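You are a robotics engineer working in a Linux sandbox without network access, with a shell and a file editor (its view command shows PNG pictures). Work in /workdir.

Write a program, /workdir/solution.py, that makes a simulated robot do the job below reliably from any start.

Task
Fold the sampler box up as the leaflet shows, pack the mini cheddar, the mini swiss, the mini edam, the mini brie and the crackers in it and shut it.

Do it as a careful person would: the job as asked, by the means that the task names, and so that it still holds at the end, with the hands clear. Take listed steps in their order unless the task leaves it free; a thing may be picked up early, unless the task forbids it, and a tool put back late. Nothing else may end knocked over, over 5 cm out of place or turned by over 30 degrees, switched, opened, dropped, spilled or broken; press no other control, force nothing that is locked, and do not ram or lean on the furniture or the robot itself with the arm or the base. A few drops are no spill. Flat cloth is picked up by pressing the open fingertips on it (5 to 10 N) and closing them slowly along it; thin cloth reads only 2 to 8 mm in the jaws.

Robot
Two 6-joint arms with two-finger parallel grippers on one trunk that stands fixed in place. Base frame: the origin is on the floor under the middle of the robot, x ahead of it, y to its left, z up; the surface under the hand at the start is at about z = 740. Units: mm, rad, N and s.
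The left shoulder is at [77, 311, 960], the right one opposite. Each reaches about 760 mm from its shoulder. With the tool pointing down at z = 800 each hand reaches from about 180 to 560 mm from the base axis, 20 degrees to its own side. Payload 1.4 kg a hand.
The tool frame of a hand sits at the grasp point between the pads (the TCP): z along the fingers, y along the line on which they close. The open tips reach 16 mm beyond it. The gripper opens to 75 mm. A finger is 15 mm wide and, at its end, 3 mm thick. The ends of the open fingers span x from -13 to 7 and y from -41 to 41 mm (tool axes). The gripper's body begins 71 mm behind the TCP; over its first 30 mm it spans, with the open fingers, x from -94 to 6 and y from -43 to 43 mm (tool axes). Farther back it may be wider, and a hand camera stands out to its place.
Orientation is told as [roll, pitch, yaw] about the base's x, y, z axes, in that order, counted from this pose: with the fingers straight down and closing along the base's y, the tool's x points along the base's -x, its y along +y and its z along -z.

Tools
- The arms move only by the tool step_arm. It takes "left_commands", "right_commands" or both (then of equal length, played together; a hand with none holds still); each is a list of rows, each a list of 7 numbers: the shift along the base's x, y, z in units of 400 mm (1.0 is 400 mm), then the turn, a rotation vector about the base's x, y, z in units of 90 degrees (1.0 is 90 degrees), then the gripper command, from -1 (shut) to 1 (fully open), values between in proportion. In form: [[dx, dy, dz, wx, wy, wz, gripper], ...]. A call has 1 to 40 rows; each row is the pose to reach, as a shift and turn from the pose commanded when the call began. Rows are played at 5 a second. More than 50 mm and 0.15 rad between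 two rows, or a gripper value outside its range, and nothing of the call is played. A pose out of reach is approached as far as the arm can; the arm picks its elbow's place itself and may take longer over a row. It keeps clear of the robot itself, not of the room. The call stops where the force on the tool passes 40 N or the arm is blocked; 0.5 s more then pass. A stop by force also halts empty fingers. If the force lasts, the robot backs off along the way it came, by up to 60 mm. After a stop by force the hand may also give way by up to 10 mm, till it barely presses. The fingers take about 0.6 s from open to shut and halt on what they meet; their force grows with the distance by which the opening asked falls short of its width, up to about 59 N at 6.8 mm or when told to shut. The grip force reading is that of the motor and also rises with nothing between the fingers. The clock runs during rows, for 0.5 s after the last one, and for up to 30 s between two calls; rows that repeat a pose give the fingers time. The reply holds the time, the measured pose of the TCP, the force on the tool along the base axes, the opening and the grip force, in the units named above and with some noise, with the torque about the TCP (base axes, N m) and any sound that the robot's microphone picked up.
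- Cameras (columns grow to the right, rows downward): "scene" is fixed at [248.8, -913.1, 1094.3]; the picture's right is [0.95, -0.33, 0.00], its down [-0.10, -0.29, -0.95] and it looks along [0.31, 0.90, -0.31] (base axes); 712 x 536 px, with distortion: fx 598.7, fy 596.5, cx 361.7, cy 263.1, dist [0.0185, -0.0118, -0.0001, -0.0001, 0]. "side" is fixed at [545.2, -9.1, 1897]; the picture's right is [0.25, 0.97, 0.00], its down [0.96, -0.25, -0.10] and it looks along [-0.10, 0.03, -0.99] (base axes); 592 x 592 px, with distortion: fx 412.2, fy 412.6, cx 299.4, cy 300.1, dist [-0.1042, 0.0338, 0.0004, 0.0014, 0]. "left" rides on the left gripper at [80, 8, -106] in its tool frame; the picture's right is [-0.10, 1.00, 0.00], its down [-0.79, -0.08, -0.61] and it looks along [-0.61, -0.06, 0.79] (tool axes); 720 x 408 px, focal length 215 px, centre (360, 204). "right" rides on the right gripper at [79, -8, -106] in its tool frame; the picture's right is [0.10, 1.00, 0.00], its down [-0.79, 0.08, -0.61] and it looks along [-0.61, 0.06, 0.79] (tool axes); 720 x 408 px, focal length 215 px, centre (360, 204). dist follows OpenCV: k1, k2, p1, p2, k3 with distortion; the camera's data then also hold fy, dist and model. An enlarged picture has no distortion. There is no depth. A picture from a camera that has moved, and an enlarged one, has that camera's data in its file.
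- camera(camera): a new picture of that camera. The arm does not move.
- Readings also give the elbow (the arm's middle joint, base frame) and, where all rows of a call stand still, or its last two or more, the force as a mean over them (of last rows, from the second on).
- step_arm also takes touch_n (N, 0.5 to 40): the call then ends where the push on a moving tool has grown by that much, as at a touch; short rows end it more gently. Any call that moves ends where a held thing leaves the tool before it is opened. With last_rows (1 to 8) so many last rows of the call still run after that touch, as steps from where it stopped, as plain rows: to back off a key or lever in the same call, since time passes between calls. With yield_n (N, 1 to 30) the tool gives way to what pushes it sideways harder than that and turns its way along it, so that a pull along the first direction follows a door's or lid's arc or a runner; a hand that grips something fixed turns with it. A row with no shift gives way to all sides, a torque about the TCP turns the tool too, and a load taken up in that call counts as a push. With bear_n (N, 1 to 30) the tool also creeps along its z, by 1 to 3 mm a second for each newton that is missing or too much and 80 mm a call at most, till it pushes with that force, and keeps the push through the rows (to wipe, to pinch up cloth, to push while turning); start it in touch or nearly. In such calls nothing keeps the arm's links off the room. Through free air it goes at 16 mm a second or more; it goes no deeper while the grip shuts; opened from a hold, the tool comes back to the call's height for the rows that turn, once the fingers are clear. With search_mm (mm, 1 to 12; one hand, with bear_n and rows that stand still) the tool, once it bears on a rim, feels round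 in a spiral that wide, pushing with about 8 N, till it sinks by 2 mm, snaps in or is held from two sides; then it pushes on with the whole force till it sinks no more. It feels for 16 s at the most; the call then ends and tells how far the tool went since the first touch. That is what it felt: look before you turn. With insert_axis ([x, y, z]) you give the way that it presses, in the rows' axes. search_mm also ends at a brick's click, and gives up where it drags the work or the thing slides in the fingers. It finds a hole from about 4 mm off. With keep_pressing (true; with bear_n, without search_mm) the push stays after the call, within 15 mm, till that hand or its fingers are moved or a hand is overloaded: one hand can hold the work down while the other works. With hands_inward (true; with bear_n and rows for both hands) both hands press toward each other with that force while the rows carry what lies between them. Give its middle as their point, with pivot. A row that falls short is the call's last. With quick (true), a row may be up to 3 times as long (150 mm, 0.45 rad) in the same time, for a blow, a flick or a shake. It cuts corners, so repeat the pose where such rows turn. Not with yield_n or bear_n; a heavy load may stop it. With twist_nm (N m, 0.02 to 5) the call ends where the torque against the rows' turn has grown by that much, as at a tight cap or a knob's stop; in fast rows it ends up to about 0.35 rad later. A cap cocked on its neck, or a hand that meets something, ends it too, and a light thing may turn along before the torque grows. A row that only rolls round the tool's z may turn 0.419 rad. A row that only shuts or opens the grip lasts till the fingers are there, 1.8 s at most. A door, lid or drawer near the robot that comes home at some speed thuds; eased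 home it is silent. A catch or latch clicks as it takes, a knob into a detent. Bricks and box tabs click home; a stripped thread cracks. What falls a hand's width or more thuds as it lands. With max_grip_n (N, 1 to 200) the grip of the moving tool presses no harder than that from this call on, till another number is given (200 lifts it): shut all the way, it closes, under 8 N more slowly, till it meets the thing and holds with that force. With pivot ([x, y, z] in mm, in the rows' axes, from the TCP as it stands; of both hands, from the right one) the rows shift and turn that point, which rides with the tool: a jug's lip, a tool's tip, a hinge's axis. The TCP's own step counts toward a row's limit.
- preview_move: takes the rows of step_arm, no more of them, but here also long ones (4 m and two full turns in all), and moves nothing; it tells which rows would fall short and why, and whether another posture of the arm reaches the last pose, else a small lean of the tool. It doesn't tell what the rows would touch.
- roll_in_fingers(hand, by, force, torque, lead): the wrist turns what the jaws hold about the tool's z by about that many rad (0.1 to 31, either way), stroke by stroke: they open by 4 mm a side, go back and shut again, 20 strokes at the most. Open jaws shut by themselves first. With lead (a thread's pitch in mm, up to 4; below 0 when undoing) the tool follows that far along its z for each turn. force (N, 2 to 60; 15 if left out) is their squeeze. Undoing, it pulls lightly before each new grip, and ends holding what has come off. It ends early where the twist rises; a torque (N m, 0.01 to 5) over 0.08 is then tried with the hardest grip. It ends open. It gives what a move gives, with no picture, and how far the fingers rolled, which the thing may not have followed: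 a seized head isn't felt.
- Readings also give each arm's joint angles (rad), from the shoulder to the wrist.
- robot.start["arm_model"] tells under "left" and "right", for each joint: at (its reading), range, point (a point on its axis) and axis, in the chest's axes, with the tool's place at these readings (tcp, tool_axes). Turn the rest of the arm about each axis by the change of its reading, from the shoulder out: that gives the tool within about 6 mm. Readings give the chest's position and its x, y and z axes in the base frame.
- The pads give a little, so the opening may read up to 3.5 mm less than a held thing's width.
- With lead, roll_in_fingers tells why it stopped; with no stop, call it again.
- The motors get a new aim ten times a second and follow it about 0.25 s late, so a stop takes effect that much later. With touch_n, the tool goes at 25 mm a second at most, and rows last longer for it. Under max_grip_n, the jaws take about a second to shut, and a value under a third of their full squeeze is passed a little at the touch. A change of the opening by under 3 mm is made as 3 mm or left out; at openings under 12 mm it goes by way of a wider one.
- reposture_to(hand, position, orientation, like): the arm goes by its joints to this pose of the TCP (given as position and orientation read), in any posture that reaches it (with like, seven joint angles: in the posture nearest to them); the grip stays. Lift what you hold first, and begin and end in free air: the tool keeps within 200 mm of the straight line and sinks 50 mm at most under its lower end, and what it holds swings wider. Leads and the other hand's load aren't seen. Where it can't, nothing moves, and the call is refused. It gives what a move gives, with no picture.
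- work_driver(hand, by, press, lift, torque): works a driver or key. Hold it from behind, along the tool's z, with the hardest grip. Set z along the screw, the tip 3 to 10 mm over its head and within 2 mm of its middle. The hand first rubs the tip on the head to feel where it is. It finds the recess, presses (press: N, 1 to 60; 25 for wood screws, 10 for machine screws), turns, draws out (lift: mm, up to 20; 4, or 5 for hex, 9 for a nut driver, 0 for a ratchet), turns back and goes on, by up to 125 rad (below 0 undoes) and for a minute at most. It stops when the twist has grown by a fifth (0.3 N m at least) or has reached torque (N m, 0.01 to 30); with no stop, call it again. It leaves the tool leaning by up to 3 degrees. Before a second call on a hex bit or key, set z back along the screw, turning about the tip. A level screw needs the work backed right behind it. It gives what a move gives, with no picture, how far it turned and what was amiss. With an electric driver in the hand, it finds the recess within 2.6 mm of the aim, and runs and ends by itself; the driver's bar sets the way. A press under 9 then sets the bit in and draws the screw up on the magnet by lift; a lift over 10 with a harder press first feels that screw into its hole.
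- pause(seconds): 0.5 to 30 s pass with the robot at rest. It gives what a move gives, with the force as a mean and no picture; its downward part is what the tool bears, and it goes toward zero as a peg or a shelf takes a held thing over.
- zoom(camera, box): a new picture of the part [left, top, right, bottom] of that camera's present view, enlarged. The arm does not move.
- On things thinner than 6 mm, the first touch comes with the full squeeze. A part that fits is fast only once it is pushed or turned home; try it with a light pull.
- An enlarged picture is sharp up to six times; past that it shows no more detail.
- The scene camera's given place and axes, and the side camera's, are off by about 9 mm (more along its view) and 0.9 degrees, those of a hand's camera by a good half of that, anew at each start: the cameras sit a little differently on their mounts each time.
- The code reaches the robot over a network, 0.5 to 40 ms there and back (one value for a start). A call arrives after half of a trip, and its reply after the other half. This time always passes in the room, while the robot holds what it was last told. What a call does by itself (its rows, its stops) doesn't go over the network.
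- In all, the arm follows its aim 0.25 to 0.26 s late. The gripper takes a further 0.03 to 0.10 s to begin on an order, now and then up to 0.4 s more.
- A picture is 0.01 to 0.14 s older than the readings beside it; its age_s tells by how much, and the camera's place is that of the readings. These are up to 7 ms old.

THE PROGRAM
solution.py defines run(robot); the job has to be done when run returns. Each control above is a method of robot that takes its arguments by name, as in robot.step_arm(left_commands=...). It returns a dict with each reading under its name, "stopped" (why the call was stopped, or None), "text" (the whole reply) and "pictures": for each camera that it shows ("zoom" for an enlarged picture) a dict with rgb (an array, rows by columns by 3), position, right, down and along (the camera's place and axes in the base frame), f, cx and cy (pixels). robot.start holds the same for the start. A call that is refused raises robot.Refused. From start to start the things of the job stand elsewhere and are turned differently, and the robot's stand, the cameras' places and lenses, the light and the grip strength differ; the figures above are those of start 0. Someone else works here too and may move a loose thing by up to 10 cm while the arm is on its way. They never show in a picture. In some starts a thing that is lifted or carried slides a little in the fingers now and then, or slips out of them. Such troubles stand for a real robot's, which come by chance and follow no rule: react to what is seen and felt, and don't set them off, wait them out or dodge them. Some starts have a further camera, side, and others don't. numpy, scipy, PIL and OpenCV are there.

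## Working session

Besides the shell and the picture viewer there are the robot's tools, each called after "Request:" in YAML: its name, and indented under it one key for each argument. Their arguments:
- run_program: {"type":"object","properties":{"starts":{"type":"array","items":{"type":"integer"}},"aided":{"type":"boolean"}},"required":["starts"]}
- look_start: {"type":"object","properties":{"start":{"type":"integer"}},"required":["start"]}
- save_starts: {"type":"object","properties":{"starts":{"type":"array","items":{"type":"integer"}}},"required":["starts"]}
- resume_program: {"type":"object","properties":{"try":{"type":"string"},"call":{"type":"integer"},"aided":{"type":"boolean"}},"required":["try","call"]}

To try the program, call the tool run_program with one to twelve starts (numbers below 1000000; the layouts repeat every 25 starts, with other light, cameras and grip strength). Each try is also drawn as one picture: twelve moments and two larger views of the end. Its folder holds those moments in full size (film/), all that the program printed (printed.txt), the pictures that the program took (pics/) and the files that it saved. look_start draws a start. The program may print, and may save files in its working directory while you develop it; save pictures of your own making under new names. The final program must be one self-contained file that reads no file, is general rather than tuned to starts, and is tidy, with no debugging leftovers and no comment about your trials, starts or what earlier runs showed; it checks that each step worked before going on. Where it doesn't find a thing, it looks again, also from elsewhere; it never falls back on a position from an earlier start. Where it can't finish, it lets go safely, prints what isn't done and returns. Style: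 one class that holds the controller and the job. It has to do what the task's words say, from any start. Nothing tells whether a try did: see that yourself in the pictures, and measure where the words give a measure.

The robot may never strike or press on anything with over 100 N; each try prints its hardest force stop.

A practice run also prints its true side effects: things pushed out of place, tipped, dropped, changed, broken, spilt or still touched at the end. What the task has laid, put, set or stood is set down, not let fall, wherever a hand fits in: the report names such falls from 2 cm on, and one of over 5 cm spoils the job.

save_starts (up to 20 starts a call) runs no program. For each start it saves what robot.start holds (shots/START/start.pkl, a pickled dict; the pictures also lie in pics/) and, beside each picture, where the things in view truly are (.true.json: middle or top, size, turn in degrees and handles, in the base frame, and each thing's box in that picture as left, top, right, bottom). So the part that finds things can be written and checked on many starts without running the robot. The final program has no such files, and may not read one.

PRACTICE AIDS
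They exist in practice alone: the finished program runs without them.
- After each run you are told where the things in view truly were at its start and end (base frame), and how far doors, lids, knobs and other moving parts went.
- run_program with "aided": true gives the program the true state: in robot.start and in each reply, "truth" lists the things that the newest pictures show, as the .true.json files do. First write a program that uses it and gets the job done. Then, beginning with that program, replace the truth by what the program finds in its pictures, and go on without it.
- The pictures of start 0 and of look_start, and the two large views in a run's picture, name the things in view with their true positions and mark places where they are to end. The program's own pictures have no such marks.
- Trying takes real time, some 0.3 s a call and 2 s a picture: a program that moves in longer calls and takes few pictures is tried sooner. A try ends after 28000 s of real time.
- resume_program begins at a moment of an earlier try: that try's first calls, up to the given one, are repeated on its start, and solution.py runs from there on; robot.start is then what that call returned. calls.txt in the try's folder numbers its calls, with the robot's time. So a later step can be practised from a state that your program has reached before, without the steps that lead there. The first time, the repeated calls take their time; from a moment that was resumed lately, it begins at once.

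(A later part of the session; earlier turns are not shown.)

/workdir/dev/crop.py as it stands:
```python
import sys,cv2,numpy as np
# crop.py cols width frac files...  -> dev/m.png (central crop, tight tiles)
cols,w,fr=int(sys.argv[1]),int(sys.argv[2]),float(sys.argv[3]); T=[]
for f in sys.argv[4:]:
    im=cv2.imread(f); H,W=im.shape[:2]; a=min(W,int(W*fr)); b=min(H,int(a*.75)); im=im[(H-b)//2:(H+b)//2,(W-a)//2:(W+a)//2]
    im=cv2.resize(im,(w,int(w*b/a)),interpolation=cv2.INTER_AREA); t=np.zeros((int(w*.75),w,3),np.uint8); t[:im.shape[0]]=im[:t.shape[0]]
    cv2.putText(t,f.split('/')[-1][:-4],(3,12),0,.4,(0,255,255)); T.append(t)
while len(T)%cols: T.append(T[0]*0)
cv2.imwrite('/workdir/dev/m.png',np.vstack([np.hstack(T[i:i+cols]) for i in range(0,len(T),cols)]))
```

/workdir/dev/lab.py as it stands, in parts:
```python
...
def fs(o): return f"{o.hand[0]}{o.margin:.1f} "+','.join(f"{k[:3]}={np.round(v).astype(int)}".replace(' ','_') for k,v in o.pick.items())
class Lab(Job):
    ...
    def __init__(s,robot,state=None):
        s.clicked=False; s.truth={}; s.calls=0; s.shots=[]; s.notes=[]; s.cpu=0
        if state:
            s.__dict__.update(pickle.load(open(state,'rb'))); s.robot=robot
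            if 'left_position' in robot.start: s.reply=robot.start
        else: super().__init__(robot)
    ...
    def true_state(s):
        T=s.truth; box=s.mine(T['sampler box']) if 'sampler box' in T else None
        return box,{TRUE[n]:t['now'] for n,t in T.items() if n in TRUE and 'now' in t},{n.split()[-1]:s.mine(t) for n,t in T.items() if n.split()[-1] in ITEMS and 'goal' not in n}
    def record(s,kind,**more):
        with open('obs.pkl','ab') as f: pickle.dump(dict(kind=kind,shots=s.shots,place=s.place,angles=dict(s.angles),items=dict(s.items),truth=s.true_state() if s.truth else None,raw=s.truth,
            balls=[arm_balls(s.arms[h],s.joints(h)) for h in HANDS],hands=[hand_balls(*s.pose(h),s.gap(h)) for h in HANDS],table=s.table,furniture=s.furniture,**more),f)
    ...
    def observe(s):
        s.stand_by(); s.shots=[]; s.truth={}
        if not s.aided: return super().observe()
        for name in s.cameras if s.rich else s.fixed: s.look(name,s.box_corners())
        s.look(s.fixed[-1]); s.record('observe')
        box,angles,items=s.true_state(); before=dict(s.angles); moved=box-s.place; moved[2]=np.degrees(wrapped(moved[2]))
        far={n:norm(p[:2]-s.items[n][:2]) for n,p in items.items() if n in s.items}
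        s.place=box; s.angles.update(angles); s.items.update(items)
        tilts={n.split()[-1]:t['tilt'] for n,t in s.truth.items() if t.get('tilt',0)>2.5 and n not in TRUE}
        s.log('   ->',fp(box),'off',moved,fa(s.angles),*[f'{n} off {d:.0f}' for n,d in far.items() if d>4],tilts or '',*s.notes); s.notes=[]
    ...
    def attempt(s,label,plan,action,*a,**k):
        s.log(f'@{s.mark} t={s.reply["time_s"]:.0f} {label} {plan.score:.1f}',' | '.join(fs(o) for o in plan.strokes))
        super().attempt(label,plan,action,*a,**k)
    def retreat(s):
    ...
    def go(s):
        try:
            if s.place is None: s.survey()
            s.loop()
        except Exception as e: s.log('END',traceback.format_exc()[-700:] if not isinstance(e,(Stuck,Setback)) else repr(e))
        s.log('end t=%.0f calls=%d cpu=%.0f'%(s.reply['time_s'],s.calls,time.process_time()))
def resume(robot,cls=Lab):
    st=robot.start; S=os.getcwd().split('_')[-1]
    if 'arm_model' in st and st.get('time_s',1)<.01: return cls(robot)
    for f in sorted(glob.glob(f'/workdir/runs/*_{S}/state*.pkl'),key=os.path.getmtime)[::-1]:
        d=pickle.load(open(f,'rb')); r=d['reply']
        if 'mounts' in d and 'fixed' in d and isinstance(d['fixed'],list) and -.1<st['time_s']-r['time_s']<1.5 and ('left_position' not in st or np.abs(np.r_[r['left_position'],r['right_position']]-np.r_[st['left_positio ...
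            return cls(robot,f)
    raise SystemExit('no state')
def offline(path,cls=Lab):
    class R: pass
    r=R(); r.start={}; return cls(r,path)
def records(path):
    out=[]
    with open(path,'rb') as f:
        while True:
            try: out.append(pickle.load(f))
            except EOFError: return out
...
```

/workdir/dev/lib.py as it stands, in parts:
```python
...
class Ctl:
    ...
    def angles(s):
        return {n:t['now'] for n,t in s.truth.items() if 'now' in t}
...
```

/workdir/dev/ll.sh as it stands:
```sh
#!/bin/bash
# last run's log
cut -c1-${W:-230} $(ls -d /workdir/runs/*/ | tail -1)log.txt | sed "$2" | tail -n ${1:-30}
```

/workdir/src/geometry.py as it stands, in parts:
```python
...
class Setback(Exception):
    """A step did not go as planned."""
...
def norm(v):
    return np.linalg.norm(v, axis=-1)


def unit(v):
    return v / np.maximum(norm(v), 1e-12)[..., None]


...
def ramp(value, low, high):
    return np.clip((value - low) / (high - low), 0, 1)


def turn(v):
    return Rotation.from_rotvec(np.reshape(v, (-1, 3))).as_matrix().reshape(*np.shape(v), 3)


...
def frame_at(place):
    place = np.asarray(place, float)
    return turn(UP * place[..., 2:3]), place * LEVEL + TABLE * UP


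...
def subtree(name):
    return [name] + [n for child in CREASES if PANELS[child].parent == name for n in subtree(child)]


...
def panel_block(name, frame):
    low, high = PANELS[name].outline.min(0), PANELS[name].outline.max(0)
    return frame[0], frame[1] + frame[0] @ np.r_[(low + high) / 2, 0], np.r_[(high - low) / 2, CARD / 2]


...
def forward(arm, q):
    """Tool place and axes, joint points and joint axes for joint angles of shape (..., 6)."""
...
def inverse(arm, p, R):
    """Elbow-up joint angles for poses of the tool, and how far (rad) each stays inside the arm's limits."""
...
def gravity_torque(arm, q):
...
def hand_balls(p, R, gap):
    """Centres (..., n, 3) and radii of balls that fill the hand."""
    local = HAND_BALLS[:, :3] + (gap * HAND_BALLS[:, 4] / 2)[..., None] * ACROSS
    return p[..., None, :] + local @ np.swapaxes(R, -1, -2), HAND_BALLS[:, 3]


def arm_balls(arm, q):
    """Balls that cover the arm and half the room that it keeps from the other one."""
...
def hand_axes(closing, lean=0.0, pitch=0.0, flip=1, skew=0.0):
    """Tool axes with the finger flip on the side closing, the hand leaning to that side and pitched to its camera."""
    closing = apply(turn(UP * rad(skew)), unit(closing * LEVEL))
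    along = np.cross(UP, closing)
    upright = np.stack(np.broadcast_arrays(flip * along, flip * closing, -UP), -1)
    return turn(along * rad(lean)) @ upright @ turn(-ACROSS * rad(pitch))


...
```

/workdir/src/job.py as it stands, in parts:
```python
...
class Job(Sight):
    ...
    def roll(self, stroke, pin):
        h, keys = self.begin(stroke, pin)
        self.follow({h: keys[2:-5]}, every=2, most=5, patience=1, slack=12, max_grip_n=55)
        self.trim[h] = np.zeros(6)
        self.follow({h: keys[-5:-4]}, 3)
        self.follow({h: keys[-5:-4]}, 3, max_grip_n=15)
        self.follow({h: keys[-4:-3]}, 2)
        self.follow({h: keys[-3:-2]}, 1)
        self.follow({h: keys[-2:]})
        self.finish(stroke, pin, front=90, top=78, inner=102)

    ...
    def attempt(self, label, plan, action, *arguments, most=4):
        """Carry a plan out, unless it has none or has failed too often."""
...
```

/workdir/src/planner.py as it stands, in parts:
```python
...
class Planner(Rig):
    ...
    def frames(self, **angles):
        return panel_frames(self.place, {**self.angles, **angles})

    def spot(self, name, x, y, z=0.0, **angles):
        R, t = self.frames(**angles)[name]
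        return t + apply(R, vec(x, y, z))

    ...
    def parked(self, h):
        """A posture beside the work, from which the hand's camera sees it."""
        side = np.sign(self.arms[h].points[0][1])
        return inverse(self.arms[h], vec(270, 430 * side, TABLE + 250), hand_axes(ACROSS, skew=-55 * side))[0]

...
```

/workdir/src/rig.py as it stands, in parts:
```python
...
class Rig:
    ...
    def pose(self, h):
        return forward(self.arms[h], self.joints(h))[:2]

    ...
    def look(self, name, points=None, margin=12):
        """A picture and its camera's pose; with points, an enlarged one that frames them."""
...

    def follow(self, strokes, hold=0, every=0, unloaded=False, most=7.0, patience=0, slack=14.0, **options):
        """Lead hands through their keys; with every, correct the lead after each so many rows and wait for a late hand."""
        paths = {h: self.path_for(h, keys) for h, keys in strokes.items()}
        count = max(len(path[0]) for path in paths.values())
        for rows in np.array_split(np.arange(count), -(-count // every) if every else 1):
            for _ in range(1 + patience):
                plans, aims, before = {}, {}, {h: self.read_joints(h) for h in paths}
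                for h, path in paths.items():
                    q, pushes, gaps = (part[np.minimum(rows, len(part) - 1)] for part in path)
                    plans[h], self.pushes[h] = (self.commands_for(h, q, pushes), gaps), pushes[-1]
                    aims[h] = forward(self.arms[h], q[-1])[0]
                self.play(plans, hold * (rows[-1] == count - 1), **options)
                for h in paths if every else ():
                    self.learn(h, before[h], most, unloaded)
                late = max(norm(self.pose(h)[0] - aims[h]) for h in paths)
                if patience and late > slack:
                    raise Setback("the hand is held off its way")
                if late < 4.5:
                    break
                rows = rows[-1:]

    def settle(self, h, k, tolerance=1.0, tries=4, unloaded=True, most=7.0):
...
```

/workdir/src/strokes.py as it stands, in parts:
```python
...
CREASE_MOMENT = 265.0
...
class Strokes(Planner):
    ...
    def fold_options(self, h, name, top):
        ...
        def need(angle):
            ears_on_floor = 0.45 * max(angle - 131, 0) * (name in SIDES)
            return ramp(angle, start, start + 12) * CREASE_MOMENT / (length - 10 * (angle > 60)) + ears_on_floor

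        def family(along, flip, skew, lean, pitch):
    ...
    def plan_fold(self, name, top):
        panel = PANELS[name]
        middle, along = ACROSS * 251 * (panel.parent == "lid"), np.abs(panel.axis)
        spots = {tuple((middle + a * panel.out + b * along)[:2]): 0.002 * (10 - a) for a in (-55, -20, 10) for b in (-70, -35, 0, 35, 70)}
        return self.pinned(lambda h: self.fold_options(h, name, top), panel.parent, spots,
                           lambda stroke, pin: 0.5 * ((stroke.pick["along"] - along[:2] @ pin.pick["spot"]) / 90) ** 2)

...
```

```bash
cd /workdir
cat > solution.py <<'E'
import sys
sys.path.insert(0,'/workdir/dev')
from lab import *
def run(robot):
    c=resume(robot,Watch); c.watch=('fold',); c.around=lambda s:s.spot('lid',-90,270,30); c.names=WINGS+('lid','back'); n=c.calls; c.chunk=1; c.span=110
    c.stop_after=lambda s:s.calls>n+20
    c.go()
E
cat > dev/mv.py <<'E'
import sys; sys.path.insert(0,'/workdir/dev')
from lab import *
run,h,a,b=sys.argv[1],sys.argv[2],int(sys.argv[3]),int(sys.argv[4])
d=glob.glob(f'/workdir/runs/{run}*')[0]
c=offline(sorted(glob.glob(d+'/state*.pkl'),key=os.path.getmtime)[-1])
for m in records(d+'/moves.pkl'):
    if a<=m['n']<=b:
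        A,o=frame_at(m['place']); x=m[h]; arm=c.arms[h]; q=x['q']+arm.offset+FLEX_PER_NM*gravity_torque(arm,x['q'])
        p,R=forward(arm,q)[:2]; tips=[(p+R@[0,s*x['gap']/2,15]-o)@A for s in (1,-1)]
        print(m['n'],'tips',*tips,'z',np.round(R[:,2]@A,2).tolist(),'F',x['F']@A,'push',x['push'][:3]@A,'lag',np.degrees(x['cmd']-x['q']),'gap %.0f'%x['gap'])
E
python dev/mv.py 088 right 1515 1536
```

```text
1516 tips [-145.9  290.6   37.8] [-71.7 290.5  44.6] z [0.09, 0.0, -1.0] F [-0.1 -0.   0.9] push [0. 0. 0.] lag [ 0.5 -0.7 -4.1  5.4 -0.6  0.8] gap 74
1518 tips [-145.4  288.7    7.4] [-71.2 288.3  13.4] z [0.08, 0.0, -1.0] F [-0.5 -0.8  0.3] push [0. 0. 0.] lag [ 0.3 -0.9 -2.9  4.9 -0.5  0.6] gap 74
1520 tips [-138.8  288.4    5.3] [-64.7 288.9  13. ] z [0.1, -0.0, -0.99] F [3.6 0.8 0.5] push [0. 0. 0.] lag [ 0.6  0.7  0.6 -1.7 -0.6  1.5] gap 74
1522 tips [-148.2  286.9    7.3] [-73.9 286.6  13.4] z [0.08, -0.0, -1.0] F [5.  0.6 0.9] push [0. 0. 0.] lag [ 0.5  0.   1.5  1.  -0.7 -1.2] gap 74
1524 tips [-143.2  289.2    3.7] [-69.1 289.6  10.7] z [0.09, 0.01, -1.0] F [-3.2 -0.5 -0.7] push [0. 0. 0.] lag [ 0.5  0.3 -0.3 -1.2 -0.9  1.3] gap 74
1526 tips [-143.6  287.8    7.8] [-69.4 288.3  14.4] z [0.09, -0.0, -1.0] F [-3.3 -0.6 -0.8] push [0. 0. 0.] lag [ 0.4 -2.7  1.3 -1.2  0.7 -0.5] gap 74
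1528 tips [-110.3  287.1   34.8] [-43.3 287.5  41.7] z [0.1, -0.0, -0.99] F [-8.7 -0.1 -1.7] push [ 5.1 -0.   3. ] lag [ -0.3   6.1 -10.4   0.4  -0.7  -0.8] gap 67
1530 tips [-83.1 286.9  38.1] [-26.9 287.6  46. ] z [0.14, 0.0, -0.99] F [-7.1  0.1  0.3] push [ 7.6 -0.   0. ] lag [ 0.6  0.6 -3.6  7.2 -1.6 -0.5] gap 57
1532 tips [-75.8 289.1  36. ] [-32.9 289.4  42.7] z [0.15, 0.01, -0.99] F [-1.1 -0.1  2.8] push [ 7.6 -0.   0. ] lag [ 1.3 -2.5  3.6  6.9 -1.3 -0.9] gap 44
1534 tips [-76.6 289.8  36.2] [-33.7 290.   42.8] z [0.15, 0.01, -0.99] F [-2.3 -0.   2.3] push [ 7.6 -0.   0. ] lag [ 0.3  1.3  1.7  5.8 -0.5 -0.8] gap 44
```

```bash
cd /workdir; ls runs/088_start22/pics/*.png | sed 's/.*\///' | tr '\n' ' '; python - <<'E'
import sys; sys.path.insert(0,'/workdir/dev')
from lab import *
c=offline('/workdir/runs/088_start22/state1501.pkl'); c.place=np.array([426,112,np.pi]); c.angles['wing-']=22
p=c.plan_fold('wing-',172); print([fs(o) for o in p.strokes]); A,o=frame_at(c.place)
for k in p.strokes[0].keys: print((k.tip-o)@A, 'gap',np.round(k.gap,1),'z',np.round(k.R[:,2]@A,2).tolist(),k.push[:3]@A,k.angles)
E
```

```text
1453_zoom.png 1454_zoom.png 1455_zoom.png 1456_zoom.png 1457_side.png 1460_zoom.png 1461_zoom.png 1474_zoom.png 1475_zoom.png 1478_zoom.png 1479_zoom.png 1482_zoom.png 1483_zoom.png 1486_zoom.png 1487_zoom.png 1488_zoom.png 1489_zoom.png 1490_side.png 1493_zoom.png 1494_zoom.png 1538_zoom.png 1539_zoom.png 1540_zoom.png 1541_zoom.png 1542_side.png 1545_zoom.png 1546_zoom.png 1563_zoom.png 1564_zoom.png 1565_zoom.png 1566_zoom.png 1567_side.png 1570_zoom.png 1571_zoom.png 1597_zoom.png 1598_zoom.png 1611_zoom.png 1612_zoom.png 1613_zoom.png 1614_zoom.png 1615_side.png 1618_zoom.png 1619_zoom.png 1647_zoom.png 1648_zoom.png 1661_zoom.png 1662_zoom.png 1663_zoom.png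 1664_zoom.png 1665_side.png 1668_zoom.png 1669_zoom.png 1696_zoom.png 1697_zoom.png 1711_zoom.png 1712_zoom.png 1713_zoom.png 1714_zoom.png 1715_side.png 1718_zoom.png 1719_zoom.png 1744_zoom.png 1745_zoom.png 1758_zoom.png 1759_zoom.png 1760_zoom.png 1761_zoom.png 1762_side.png ['r1.0 alo=266,fli=1,ske=0,lea=5,pit=0', 'l2.3 spo=[_55_216],hea=288,pit=-15']
[-145.1  266.    72. ] gap 75.0 z [0.09, 0.0, -1.0] [0. 0. 0.] {'wing-': 22}
[-145.1  266.     7. ] gap 75.0 z [0.09, 0.0, -1.0] [0. 0. 0.] {'wing-': 22}
[-133.2  266.     7. ] gap 75.0 z [0.09, 0.0, -1.0] [0. 0. 0.] {'wing-': 22}
[-131.4  266.    11.3] gap 75.0 z [0.09, 0.0, -1.0] [ 3.  -0.   1.7] {'wing-': np.float64(28.0)}
[-128.2  266.    16.8] gap 75.0 z [0.09, 0.0, -1.0] [5.6 0.  3.2] {'wing-': np.float64(36.0)}
[-126.4  266.    19.3] gap 75.0 z [0.09, 0.0, -1.0] [5.4 0.  3.1] {'wing-': np.float64(40.0)}
[-118.   266.    27.5] gap 67.7 z [0.09, 0.0, -1.0] [5.1 0.  3. ] {'wing-': np.float64(55.0)}
[-107.7  266.    33.3] gap 56.7 z [0.09, 0.0, -1.0] [ 7.1 -0.   2.6] {'wing-': np.float64(70.0)}
[-93.3 266.   36.5] gap 42.0 z [0.09, 0.0, -1.0] [7.6 0.  0. ] {'wing-': np.float64(90.0)}
[-83.4 266.   35.5] gap 42.0 z [0.09, 0.0, -1.0] [ 7.3  0.  -2.1] {'wing-': np.float64(106.4)}
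[-74.1 266.   31.7] gap 42.0 z [0.09, 0.0, -1.0] [ 6.4  0.  -4.1] {'wing-': np.float64(122.8)}
[-66.3 266.   25.5] gap 42.0 z [0.09, 0.0, -1.0] [ 4.9  0.  -5.7] {'wing-': np.float64(139.2)}
[-60.5 266.   17.3] gap 42.0 z [0.09, 0.0, -1.0] [ 3.1  0.  -6.9] {'wing-': np.float64(155.6)}
[-57.3 266.    7.9] gap 42.0 z [0.09, 0.0, -1.0] [ 1.1 -0.  -7.5] {'wing-': np.float64(172.0)}
[-63.5 266.   22.2] gap 42.0 z [0.09, 0.0, -1.0] [ 1.7  0.  -2.5] {'wing-': 146.2}
[-75.4 266.   32.4] gap 42.0 z [0.09, 0.0, -1.0] [ 1.3  0.  -0.8] {'wing-': 120.39999999999999}
[-101.7  266.    37. ] gap 42.0 z [0.09, 0.0, -1.0] [0. 0. 0.] {'wing-': 92.58}
[-101.7  266.    82. ] gap 42.0 z [0.09, 0.0, -1.0] [0. 0. 0.] {'wing-': 92.58}
```

```bash
cd /workdir/runs/088_start22/pics; python ../../../dev/crop.py 3 500 0.9 1597_zoom.png 1598_zoom.png 1611_zoom.png 1612_zoom.png 1647_zoom.png 1648_zoom.png
```

```text
(no output)
```

View /workdir/dev/m.png

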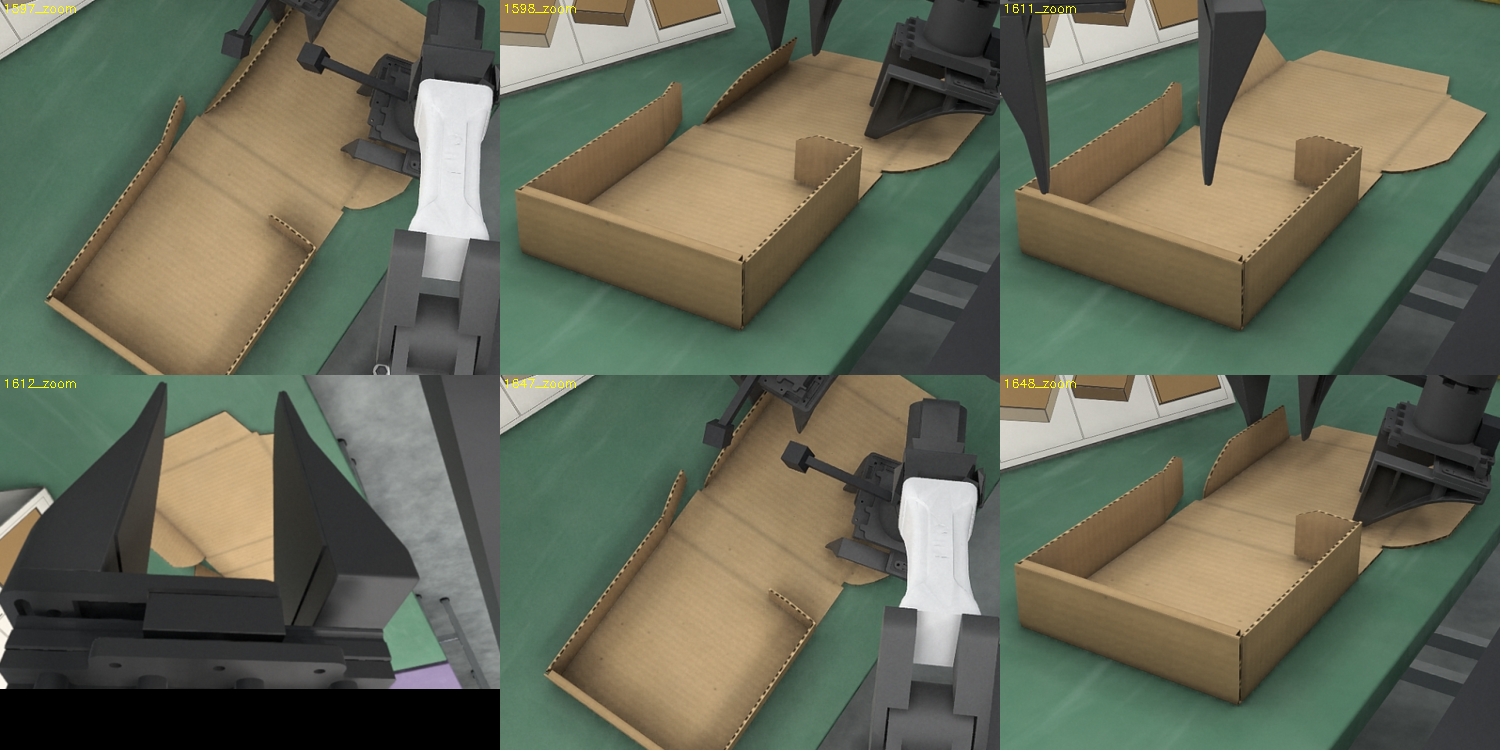

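```bash
cd /workdir; grep -A1 "ear" runs/076_start22/log.txt | grep -v "^--" | cut -c1-200; grep -A1 "ear" runs/076_start3/log.txt | grep -v "^--" | cut -c1-200
```

```text
@405 t=309 fold the front ear- 3.7 l1.7 lea=10,pit=-15,fli=-1,ske=0 | r1.5 spo=[__50_-115],hea=144,pit=30
   SETBACK 452 Setback('the hand is held off its way') ['advance', 'attempt', 'attempt', 'fold_ear', 'follow'] [settle 4]
   -> (371,15,173) off [-19. -16.  -8.] s+=84 fe+=-27 be+=-27 s-=84 
@466 t=357 make way to fold the back ear- 4.3 r1.6 alo=40,fli=1,pit=0
   -> (399,24,181) off [-0.5  3.6  0.9] s+=84 fe+=-27 be+=-27 s-=84  [settle 4]
@501 t=380 fold the front ear- 3.1 l1.5 lea=0,pit=-15,fli=-1,ske=0 | r1.4 spo=[__50_-115],hea=72,pit=30
   -> (399,25,181) off [0. 1. 0.] s+=84 fe+=-27 be+=-27 s-=84 fe-=97 
@560 t=429 fold the back ear- 3.3 r1.1 lea=0,pit=-15,fli=1,ske=0 | l1.1 spo=[_50_115],hea=96,pit=30
   -> (399,25,181) off [0. 0. 0.] s+=84 fe+=-27 be+=-27 s-=84 fe-=97 be-=97 
@621 t=478 make way to fold the back ear+ 4.8 l3.0 alo=40,fli=-1,pit=0
   -> (430,21,180) off [-1.5  0.6 -0.1] s+=84 fe+=-27 be+=-27 s-=84 fe-=97 be-=97 
@652 t=500 fold the front ear+ 2.8 l1.2 lea=10,pit=15,fli=-1,ske=0 | r1.7 spo=[_0_20],hea=96,pit=0
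   -> (430,21,180) off [0. 0. 0.] s+=84 fe+=88 be+=-27 s-=84 fe-=97 be-=97 
@721 t=548 fold the back ear+ 2.7 r1.2 lea=10,pit=15,fli=1,ske=0 | l1.6 spo=[-50_-20],hea=312,pit=15
   -> (430,21,180) off [0. 0. 0.] s+=84 fe+=88 be+=87 s-=84 fe-=97 be-=97 
@813 t=613 make way to fold the front ear- 4.6 r2.9 alo=40,fli=1,pit=15
   -> (400,20,181) off [ 0.5 -0.4  0.9] s+=84 fe+=88 be+=87 s-=84 fe-=-24 be-=97 
@854 t=639 fold the front ear- 2.3 l0.9 lea=0,pit=0,fli=-1,ske=0 | r1.1 spo=[_50_-20],hea=24,pit=0
   -> (399,20,181) off [-1.  0.  0.] s+=84 fe+=88 be+=87 s-=84 fe-=97 be-=97 
@408 t=342 fold the front ear- 3.7 l1.6 lea=10,pit=-15,fli=-1,ske=0 | r1.5 spo=[__50_-115],hea=144,pit=30
   -> (393,31,181) off [0. 0. 0.] s+=88 fe+=-35 be+=-35 s-=84 fe-=97 
@467 t=392 fold the back ear- 3.2 r0.9 lea=10,pit=-15,fli=1,ske=0 | l3.2 spo=[_50_115],hea=24,pit=15
   -> (393,31,181) off [0. 0. 0.] s+=88 fe+=-35 be+=-35 s-=84 fe-=97 be-=97 
@530 t=446 make way to fold the front ear+ 4.8 l3.2 alo=40,fli=-1,pit=0
   -> (434,23,180) off [2.  2.7 0.3] s+=88 fe+=-35 be+=-35 s-=84 fe-=97 be-=97 
@565 t=471 fold the back ear+ 2.7 r1.2 lea=10,pit=15,fli=1,ske=0 | l1.6 spo=[-50_-20],hea=312,pit=15
   -> (434,23,180) off [0. 0. 0.] s+=88 fe+=-35 be+=88 s-=84 fe-=97 be-=97 
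@632 t=522 fold the front ear+ 2.6 l1.2 lea=10,pit=15,fli=-1,ske=0 | r3.0 spo=[_0_20],hea=216,pit=30
   -> (434,23,180) off [0. 0. 0.] s+=88 fe+=87 be+=88 s-=84 fe-=97 be-=97 
@759 t=610 make way to fold the front ear- 4.6 r2.3 alo=40,fli=1,pit=0
   -> (399,23,180) off [-1.   2.6  0.3] s+=88 fe+=86 be+=88 s-=84 fe-=-19 be-=97 
@792 t=635 fold the front ear- 2.5 l1.2 lea=0,pit=0,fli=-1,ske=-15 | r1.8 spo=[__50_-115],hea=144,pit=30
   -> (399,22,180) off [ 0. -1.  0.] s+=88 fe+=86 be+=88 s-=84 fe-=97 be-=97 
```

```bash
cd /workdir; cat > dev/park.py <<'E'
import sys; sys.path.insert(0,'/workdir/dev')
from lab import *
c=offline('/workdir/runs/088_start22/state1501.pkl')
pts=np.array([(x,y,z) for x in (290,350,430,510,570) for y in (-300,-200,-100,0,100,200,300) for z in (743,795)],float)
res=[]
h='left'; arm=c.arms[h]; print(np.degrees(arm.range).round().tolist())
for x,y,z,fwd,lean,yaw in product((200,240,280,320),(380,430,480),(1000,1030,1060,1100),(0,10,20,30,40),(0,15,30),(-40,-20,0,20)):
    R=turn(-AHEAD*rad(lean))@turn(-ACROSS*rad(fwd))@turn(UP*rad(yaw))@DOWN; p=vec(x,y,z)
    q,room=inverse(arm,p,R)
    if room<.25: continue
    eye=p+R@c.mounts[h][1]; X,Y,Z=((pts-eye)@(R@c.mounts[h][0])).T
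    seen=((abs(X)<1.4*Z)&(Y>-.88*Z)&(Y<np.where(abs(X)<.8*Z,-.05,.3)*Z)).mean()
    balls=arm_balls(arm,q); hb=hand_balls(p,R,75.); C=np.vstack([balls[0],hb[0]]); r=np.r_[balls[1]-8,hb[1]+2]
    occ=[]
    for cam in (vec(249,913,1094),vec(545,0,1897),vec(-20,0,1850),vec(200,200,1900)):
        d=unit(pts-cam); t=(C-cam)@d.T; dist=np.sqrt(np.maximum(((C-cam)**2).sum(1)[:,None]-t**2,0)); occ.append(((dist<r[:,None]+10).any(0)).mean())
    res.append((seen-3*occ[0]-sum(occ[1:])-.0004*(z-1000)-.0002*norm(eye-vec(430,0,740)),(x,y,z,fwd,lean,yaw),round(seen,2),np.round(occ,2).tolist(),round(float(room),2),np.degrees(q).round().tolist()))
res.sort(key=lambda r:-r[0])
for r in res[:8]: print(r[1:])
print(np.degrees(c.parked(h)))
E
python dev/park.py
```

```text
[[-148.0, 173.0], [-88.0, 118.0], [2.0, 175.0], [-88.0, 88.0], [2.0, 178.0], [-118.0, 118.0]]
((280, 380, 1000, 30, 30, -40), np.float64(0.99), [0.0, 0.0, 0.0, 0.0], 0.32, [-39.0, -14.0, 116.0, 70.0, 50.0, -68.0])
((240, 380, 1000, 40, 30, -40), np.float64(0.99), [0.0, 0.0, 0.0, 0.0], 0.27, [-52.0, -26.0, 125.0, 73.0, 43.0, -77.0])
((280, 430, 1030, 30, 15, -20), np.float64(1.0), [0.0, 0.0, 0.0, 0.0], 0.28, [-42.0, -10.0, 104.0, 72.0, 60.0, -54.0])
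((280, 380, 1030, 30, 15, -20), np.float64(0.99), [0.0, 0.0, 0.0, 0.0], 0.35, [-32.0, -18.0, 111.0, 68.0, 63.0, -43.0])
((240, 380, 1000, 30, 15, -20), np.float64(0.97), [0.0, 0.0, 0.0, 0.0], 0.35, [-39.0, -26.0, 122.0, 68.0, 61.0, -50.0])
((320, 380, 1000, 30, 30, -40), np.float64(0.96), [0.0, 0.0, 0.0, 0.0], 0.42, [-33.0, -8.0, 111.0, 64.0, 51.0, -60.0])
((240, 380, 1000, 40, 15, -20), np.float64(0.96), [0.0, 0.0, 0.0, 0.0], 0.45, [-44.0, -33.0, 128.0, 62.0, 54.0, -51.0])
((320, 380, 1000, 40, 30, -40), np.float64(0.94), [0.0, 0.0, 0.0, 0.0], 0.63, [-36.0, -17.0, 121.0, 52.0, 47.0, -55.0])
[-21.8  -2.9 105.8  77.8  90.1 -76.8]
```

```bash
cd /workdir; python - <<'E'
p='src/planner.py'; s=open(p).read()
s=s.replace('''        """A posture beside the work, from which the hand's camera sees it."""''','''        """A posture beside the work, from which the hand's camera sees it and which hides it from no other."""''')
s=s.replace("vec(270, 430 * side, TABLE + 250), hand_axes(ACROSS, skew=-55 * side))[0]","vec(280, 410 * side, TABLE + 290), hand_axes(ACROSS, 20 * side, 27, skew=-25 * side))[0]")
open(p,'w').write(s)
p='src/rig.py'; s=open(p).read()
s=s.replace('''                late = max(norm(self.pose(h)[0] - aims[h]) for h in paths)
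                if patience and late > slack:
                    raise Setback("the hand is held off its way")
                if late < 4.5:
                    break
                rows = rows[-1:]
''','''                misses = np.array([self.pose(h)[0] - aims[h] for h in paths])
                # A hand that is held up would strike the table when it comes free.
                if norm(misses).max() < 4.5 or misses[:, 2].max() > 12:
                    break
                rows = rows[-1:]
            if patience and (norm(misses).max() > 20 or misses[:, 2].max() > 12):
                raise Setback("the hand is held off its way")
''').replace(" slack=14.0,","")
open(p,'w').write(s)
p='src/job.py'; s=open(p).read()
s=s.replace(" slack=12,","")
open(p,'w').write(s)
p='src/strokes.py'; s=open(p).read()
s=s.replace('''            ears_on_floor = 0.45 * max(angle - 131, 0) * (name in SIDES)
            return ramp(angle, start, start + 12) * CREASE_MOMENT / (length - 10 * (angle > 60)) + ears_on_floor
''','''            """The force that the crease takes, and more where a side's ears meet the floor."""
            return 5.2 * ramp(angle, start, start + 12) + (name in SIDES) * (0.8 * (angle > 60) + 0.45 * max(angle - 131, 0))
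''')
open(p,'w').write(s)
p='dev/lab.py'; s=open(p).read()
s=s.replace('''        s.look(s.fixed[-1]); s.record('observe')
''','''        s.look(s.fixed[-1]); shots=list(s.shots); a=s.true_state()[1]
        todo=[n for n in CREASES if n not in a and (abs(s.angles[n]-s.seen.get(n,0))>1 or n in s.doubt)]
        for n in todo:
            for name in s.fixed[::-1]+list(HANDS):
                if n in s.true_state()[1]: break
                c=panel_block(n,s.frames()[n])[1]; s.look(name,c+55*np.vstack([np.eye(3),-np.eye(3)]))
        a=s.true_state()[1]; s.seen.update(a); s.doubt=set(); s.notes+=[f'[? {n}]' for n in todo if n not in a]
        s.shots=shots; s.record('observe',seen=dict(s.seen))
''')
s=s.replace("s.clicked=False; s.truth={};","s.clicked=False; s.seen={}; s.doubt=set(); s.truth={};")
s=s.replace("        super().attempt(label,plan,action,*a,**k)","        s.doubt={n for c in CREASES if c in label for n in subtree(c)} if not label.startswith('make') else set()\n        super().attempt(label,plan,action,*a,**k)")
open(p,'w').write(s)
E
python dev/park.py | tail -1
cat > solution.py <<'E'
import sys
sys.path.insert(0,'/workdir/dev')
from lab import *
def run(robot):
    c=resume(robot,Watch); c.watch=('fold_ear',); c.around=lambda s:s.spot('base',-100,-100,30); c.names=('front ear-','side-'); n=c.calls; c.chunk=1; c.span=100
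    c.cams=('scene',); c.stop_after=lambda s:s.calls>n+30
    c.go()
E
```

```text
[-39.7   4.1  91.5  90.5  57.6 -61.4]
```

Request:
resume_program:
  try: "076_start22"
  call: 501
  aided: true

```text
start 22: the program ran to its end; ended at 440 s after 113 calls; force stops 0; side effects: none; picture: runs/089_start22/film.png
truly, at the start (base frame, mm): sampler box middle [417.0, -21.0, 741.0], turned 174.0 degrees; mini cheddar middle [511.0, 260.0, 751.0], turned 85.0 degrees; sampler box inside top [417.0, -23.0, 743.0], turned 174.0 degrees; mini swiss middle [404.0, -555.0, 751.0], turned -16.0 degrees; mini edam middle [383.0, 271.0, 751.0], turned -17.0 degrees; mini brie middle [673.0, 206.0, 751.0], turned -32.0 degrees; crackers middle [508.0, -542.0, 751.0], turned 56.0 degrees; sampler box right front ear middle [307.0, 118.0, 741.0], turned to -0.0 degrees (shut 90.0, open 0.0); sampler box right side middle [294.0, -9.0, 741.0], turned to 0.0 degrees (shut 90.0, open 0.0); sampler box front wall middle [430.0, 107.0, 741.0], turned to -0.0 degrees (shut 90.0, open 0.0); sampler box wall top middle [432.0, 136.0, 741.0], turned to -0.0 degrees (shut 90.0, open 0.0); sampler box inner wall middle [435.0, 166.0, 741.0], turned to 0.0 degrees (shut 90.0, open 0.0); sampler box lid flap middle [380.0, -389.0, 741.0], turned to 0.0 degrees (shut 90.0, open 0.0); sampler box right back ear middle [282.0, -136.0, 741.0], turned to 0.0 degrees (shut 90.0, open 0.0); sampler box left front ear middle [552.0, 94.0, 741.0], turned to -0.0 degrees (shut 90.0, open 0.0); sampler box left side middle [539.0, -33.0, 741.0], turned to 0.0 degrees (shut 90.0, open 0.0)
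truly, at the end (base frame, mm): sampler box middle [403.0, 26.0, 742.0], turned -179.0 degrees; mini cheddar middle [530.0, 455.0, 751.0], turned 108.0 degrees; sampler box inside top [403.0, 24.0, 743.0], turned -179.0 degrees; mini swiss middle [404.0, -555.0, 751.0], turned -16.0 degrees; mini edam middle [411.0, 414.0, 751.0], turned -73.0 degrees; mini brie middle [673.0, 206.0, 751.0], turned -32.0 degrees; crackers middle [508.0, -542.0, 751.0], turned 56.0 degrees; sampler box lid flap middle [409.0, -344.0, 741.0], turned to 0.0 degrees (shut 90.0, open 0.0); sampler box right lid wing middle [294.0, -231.0, 742.0], turned to 0.0 degrees (shut 90.0, open 0.0); sampler box lid middle [407.0, -225.0, 741.0], turned to 0.0 degrees (shut 90.0, open 0.0); sampler box inner wall middle [399.0, 213.0, 742.0], turned to -0.0 degrees (shut 90.0, open 0.0); sampler box right front ear middle [288.0, 148.0, 766.0], turned to -27.1 degrees (shut 90.0, open 0.0); sampler box wall top middle [400.0, 184.0, 742.0], turned to 0.1 degrees (shut 90.0, open 0.0); sampler box front wall middle [400.0, 154.0, 742.0], turned to 0.0 degrees (shut 90.0, open 0.0); sampler box left lid wing middle [520.0, -227.0, 742.0], turned to 0.2 degrees (shut 90.0, open 0.0); sampler box right back ear middle [292.0, -101.0, 766.0], turned to -26.9 degrees (shut 90.0, open 0.0)
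truly, parts that move: sampler box right front ear turns from 90 (shut) to 0 (open) degrees: -0 at the start, -58.9 to -0 on the way, -27.1 at the end; sampler box right side turns from 90 (shut) to 0 (open) degrees: 0 at the start, 0 to 155 on the way, 83.6 at the end; sampler box front wall turns from 90 (shut) to 0 (open) degrees: -0 at the start, -0 to 0.3 on the way, 0 at the end; sampler box wall top turns from 90 (shut) to 0 (open) degrees: -0 at the start, -0 to 0.1 on the way, 0.1 at the end; sampler box inner wall turns from 90 (shut) to 0 (open) degrees: 0 at the start, 0 to 0 on the way, -0 at the end; sampler box lid flap turns from 90 (shut) to 0 (open) degrees: 0 at the start, 0 to 0 on the way, 0 at the end; sampler box right back ear turns from 90 (shut) to 0 (open) degrees: 0 at the start, -58.9 to 0 on the way, -26.9 at the end; sampler box left front ear turns from 90 (shut) to 0 (open) degrees: -0 at the start, -63.8 to 0.1 on the way, -24.5 at the end
```

```bash
cd /workdir; dev/ll.sh 22; cd $(ls -d /workdir/runs/*/ | tail -1); python ../../dev/crop.py 4 390 0.8 $(ls w*scene.png | head -12)
```

```text
   -> (399,24,181) off [-0.5  3.6  0.9] s+=84 fe+=-27 be+=-27 s-=84  [settle 4] [? side+] [? side-]
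@501 t=385 fold the front ear- 3.2 l1.2 lea=10,pit=-15,fli=-1,ske=0 | r1.6 spo=[__50_-115],hea=144,pit=30
     544 want s-=84 | fe-=-29 s-=89 box [0. 0. 0.] miss [ 0.3 -0.7 -0.3] F [-3.8 -0.9 -0.1] gap 20.9/0
     550 want fe-=5 s-=87 | fe-=-22 s-=89 box [0. 0. 0.] miss [ 2.4 -0.9  0.5] F [ 0.2 -0.6 -1. ] gap 20.9/0
     554 want fe-=15 s-=87 | fe-=-17 s-=89 box [0. 0. 0.] miss [ 2.   0.2 -1.1] F [-3.9 -0.1 -0.4] gap 25.8/0
     558 want fe-=30 s-=87 | fe-=-12 s-=88 box [0. 0. 0.] miss [0.3 2.4 0.3] F [-4.4  0.7 -1. ] gap 32.9/0
     562 want fe-=45 s-=87 | fe-=-13 s-=88 box [0. 0. 0.] miss [-3.   1.8  0.7] F [-3.1 -0.5 -1.3] gap 39.0/0
     566 want fe-=60 s-=87 | fe-=-14 s-=88 box [0. 0. 0.] miss [-3.2  1.2  0.3] F [-4.2  1.1 -1. ] gap 45.0/0
     572 want fe-=80 s-=87 | fe-=-22 s-=88 box [0. 0. 0.] miss [-3.   2.9  4. ] F [ 0.1 -0.2  0.9] gap 53.6/0
     576 want fe-=100 s-=87 | fe-=-25 s-=88 box [0. 0. 0.] miss [-1.2 -1.4 -0.5] F [ 4.2 -0.2  1.4] gap 56.6/0
     582 want fe-=120 s-=87 | fe-=-25 s-=88 box [0. 0. 0.] miss [-0.2 -0.6 -3.1] F [-3.5  1.3 -1.6] gap 56.6/0
     590 want fe-=125 s-=80 | fe-=-14 s-=89 box [0. 0. 0.] miss [ 1.1 -1.  -0.9] F [-2.3  0.7 -1.8] gap 36.3/0
     594 want fe-=175 s-=80 | fe-=-24 s-=87 box [0. 0. 0.] miss [-1.1  0.7  3.2] F [ 3.2 -0.9  0.6] gap 8.6/0
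     598 want fe-=120 s-=80 | fe-=-14 s-=86 box [0. 0. 0.] miss [-1.   4.7  1.7] F [-4.2  1.2 -0.8] gap 40.1/0
     602 want fe-=120 s-=80 | fe-=-24 s-=86 box [0. 0. 0.] miss [0.9 1.8 2.5] F [ 3.8 -0.4  0.8] gap 75.0/0
     606 want fe-=120 s-=80 | fe-=-24 s-=86 box [0. 0. 0.] miss [-1.3  2.2  1.3] F [ 0.2  0.2 -0.9] gap 75.0/0
end t=440 calls=614 cpu=2
```

View /workdir/dev/m.png

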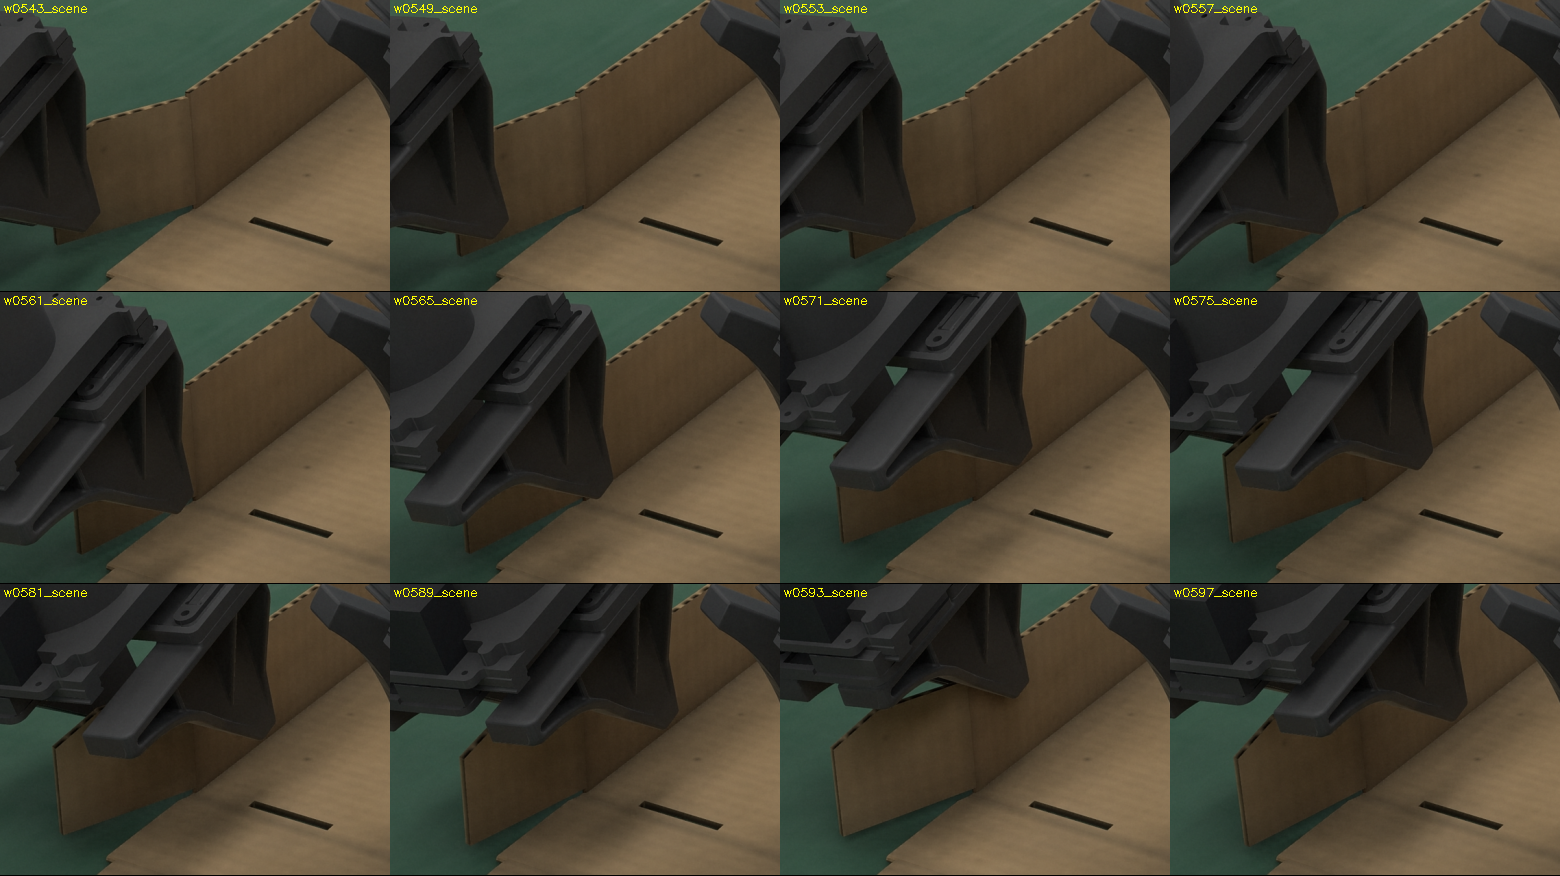

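```bash
cd /workdir
sed -i 's/for x,y,z,fwd,lean,yaw in product(.*/for x,y,z,fwd,lean,yaw in product((260,290),(380,420),(1010,1040),(28,34,40),(0,6,12),(-35,-25,-15)):/; s/R=turn(-AHEAD\*rad(lean))@turn(-ACROSS\*rad(fwd))@turn(UP\*rad(yaw))@DOWN/R=hand_axes(ACROSS,lean,fwd,skew=yaw)/' dev/park.py; python dev/park.py
```

```text
[[-148.0, 173.0], [-88.0, 118.0], [2.0, 175.0], [-88.0, 88.0], [2.0, 178.0], [-118.0, 118.0]]
((290, 380, 1010, 28, 12, -15), np.float64(1.0), [0.0, 0.0, 0.0, 0.0], 0.32, [-31.0, -10.0, 108.0, 70.0, 62.0, -40.0])
((260, 380, 1010, 34, 6, -15), np.float64(1.0), [0.0, 0.0, 0.0, 0.0], 0.38, [-36.0, -23.0, 118.0, 66.0, 61.0, -44.0])
((260, 380, 1010, 28, 12, -15), np.float64(1.0), [0.0, 0.0, 0.0, 0.0], 0.26, [-36.0, -15.0, 112.0, 73.0, 62.0, -45.0])
((260, 380, 1010, 34, 6, -25), np.float64(1.0), [0.0, 0.0, 0.0, 0.0], 0.29, [-37.0, -19.0, 115.0, 71.0, 58.0, -57.0])
((290, 420, 1010, 40, 0, -35), np.float64(1.0), [0.0, 0.0, 0.0, 0.0], 0.3, [-43.0, -10.0, 110.0, 71.0, 51.0, -75.0])
((260, 420, 1010, 40, 0, -25), np.float64(1.0), [0.0, 0.0, 0.0, 0.0], 0.34, [-48.0, -18.0, 116.0, 69.0, 53.0, -68.0])
((290, 380, 1010, 40, 0, -25), np.float64(0.99), [0.0, 0.0, 0.0, 0.0], 0.5, [-34.0, -22.0, 119.0, 59.0, 57.0, -52.0])
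((290, 380, 1010, 28, 6, -15), np.float64(0.99), [0.0, 0.0, 0.0, 0.0], 0.39, [-28.0, -14.0, 111.0, 66.0, 67.0, -38.0])
[-39.7   4.1  91.5  90.5  57.6 -61.4]
```

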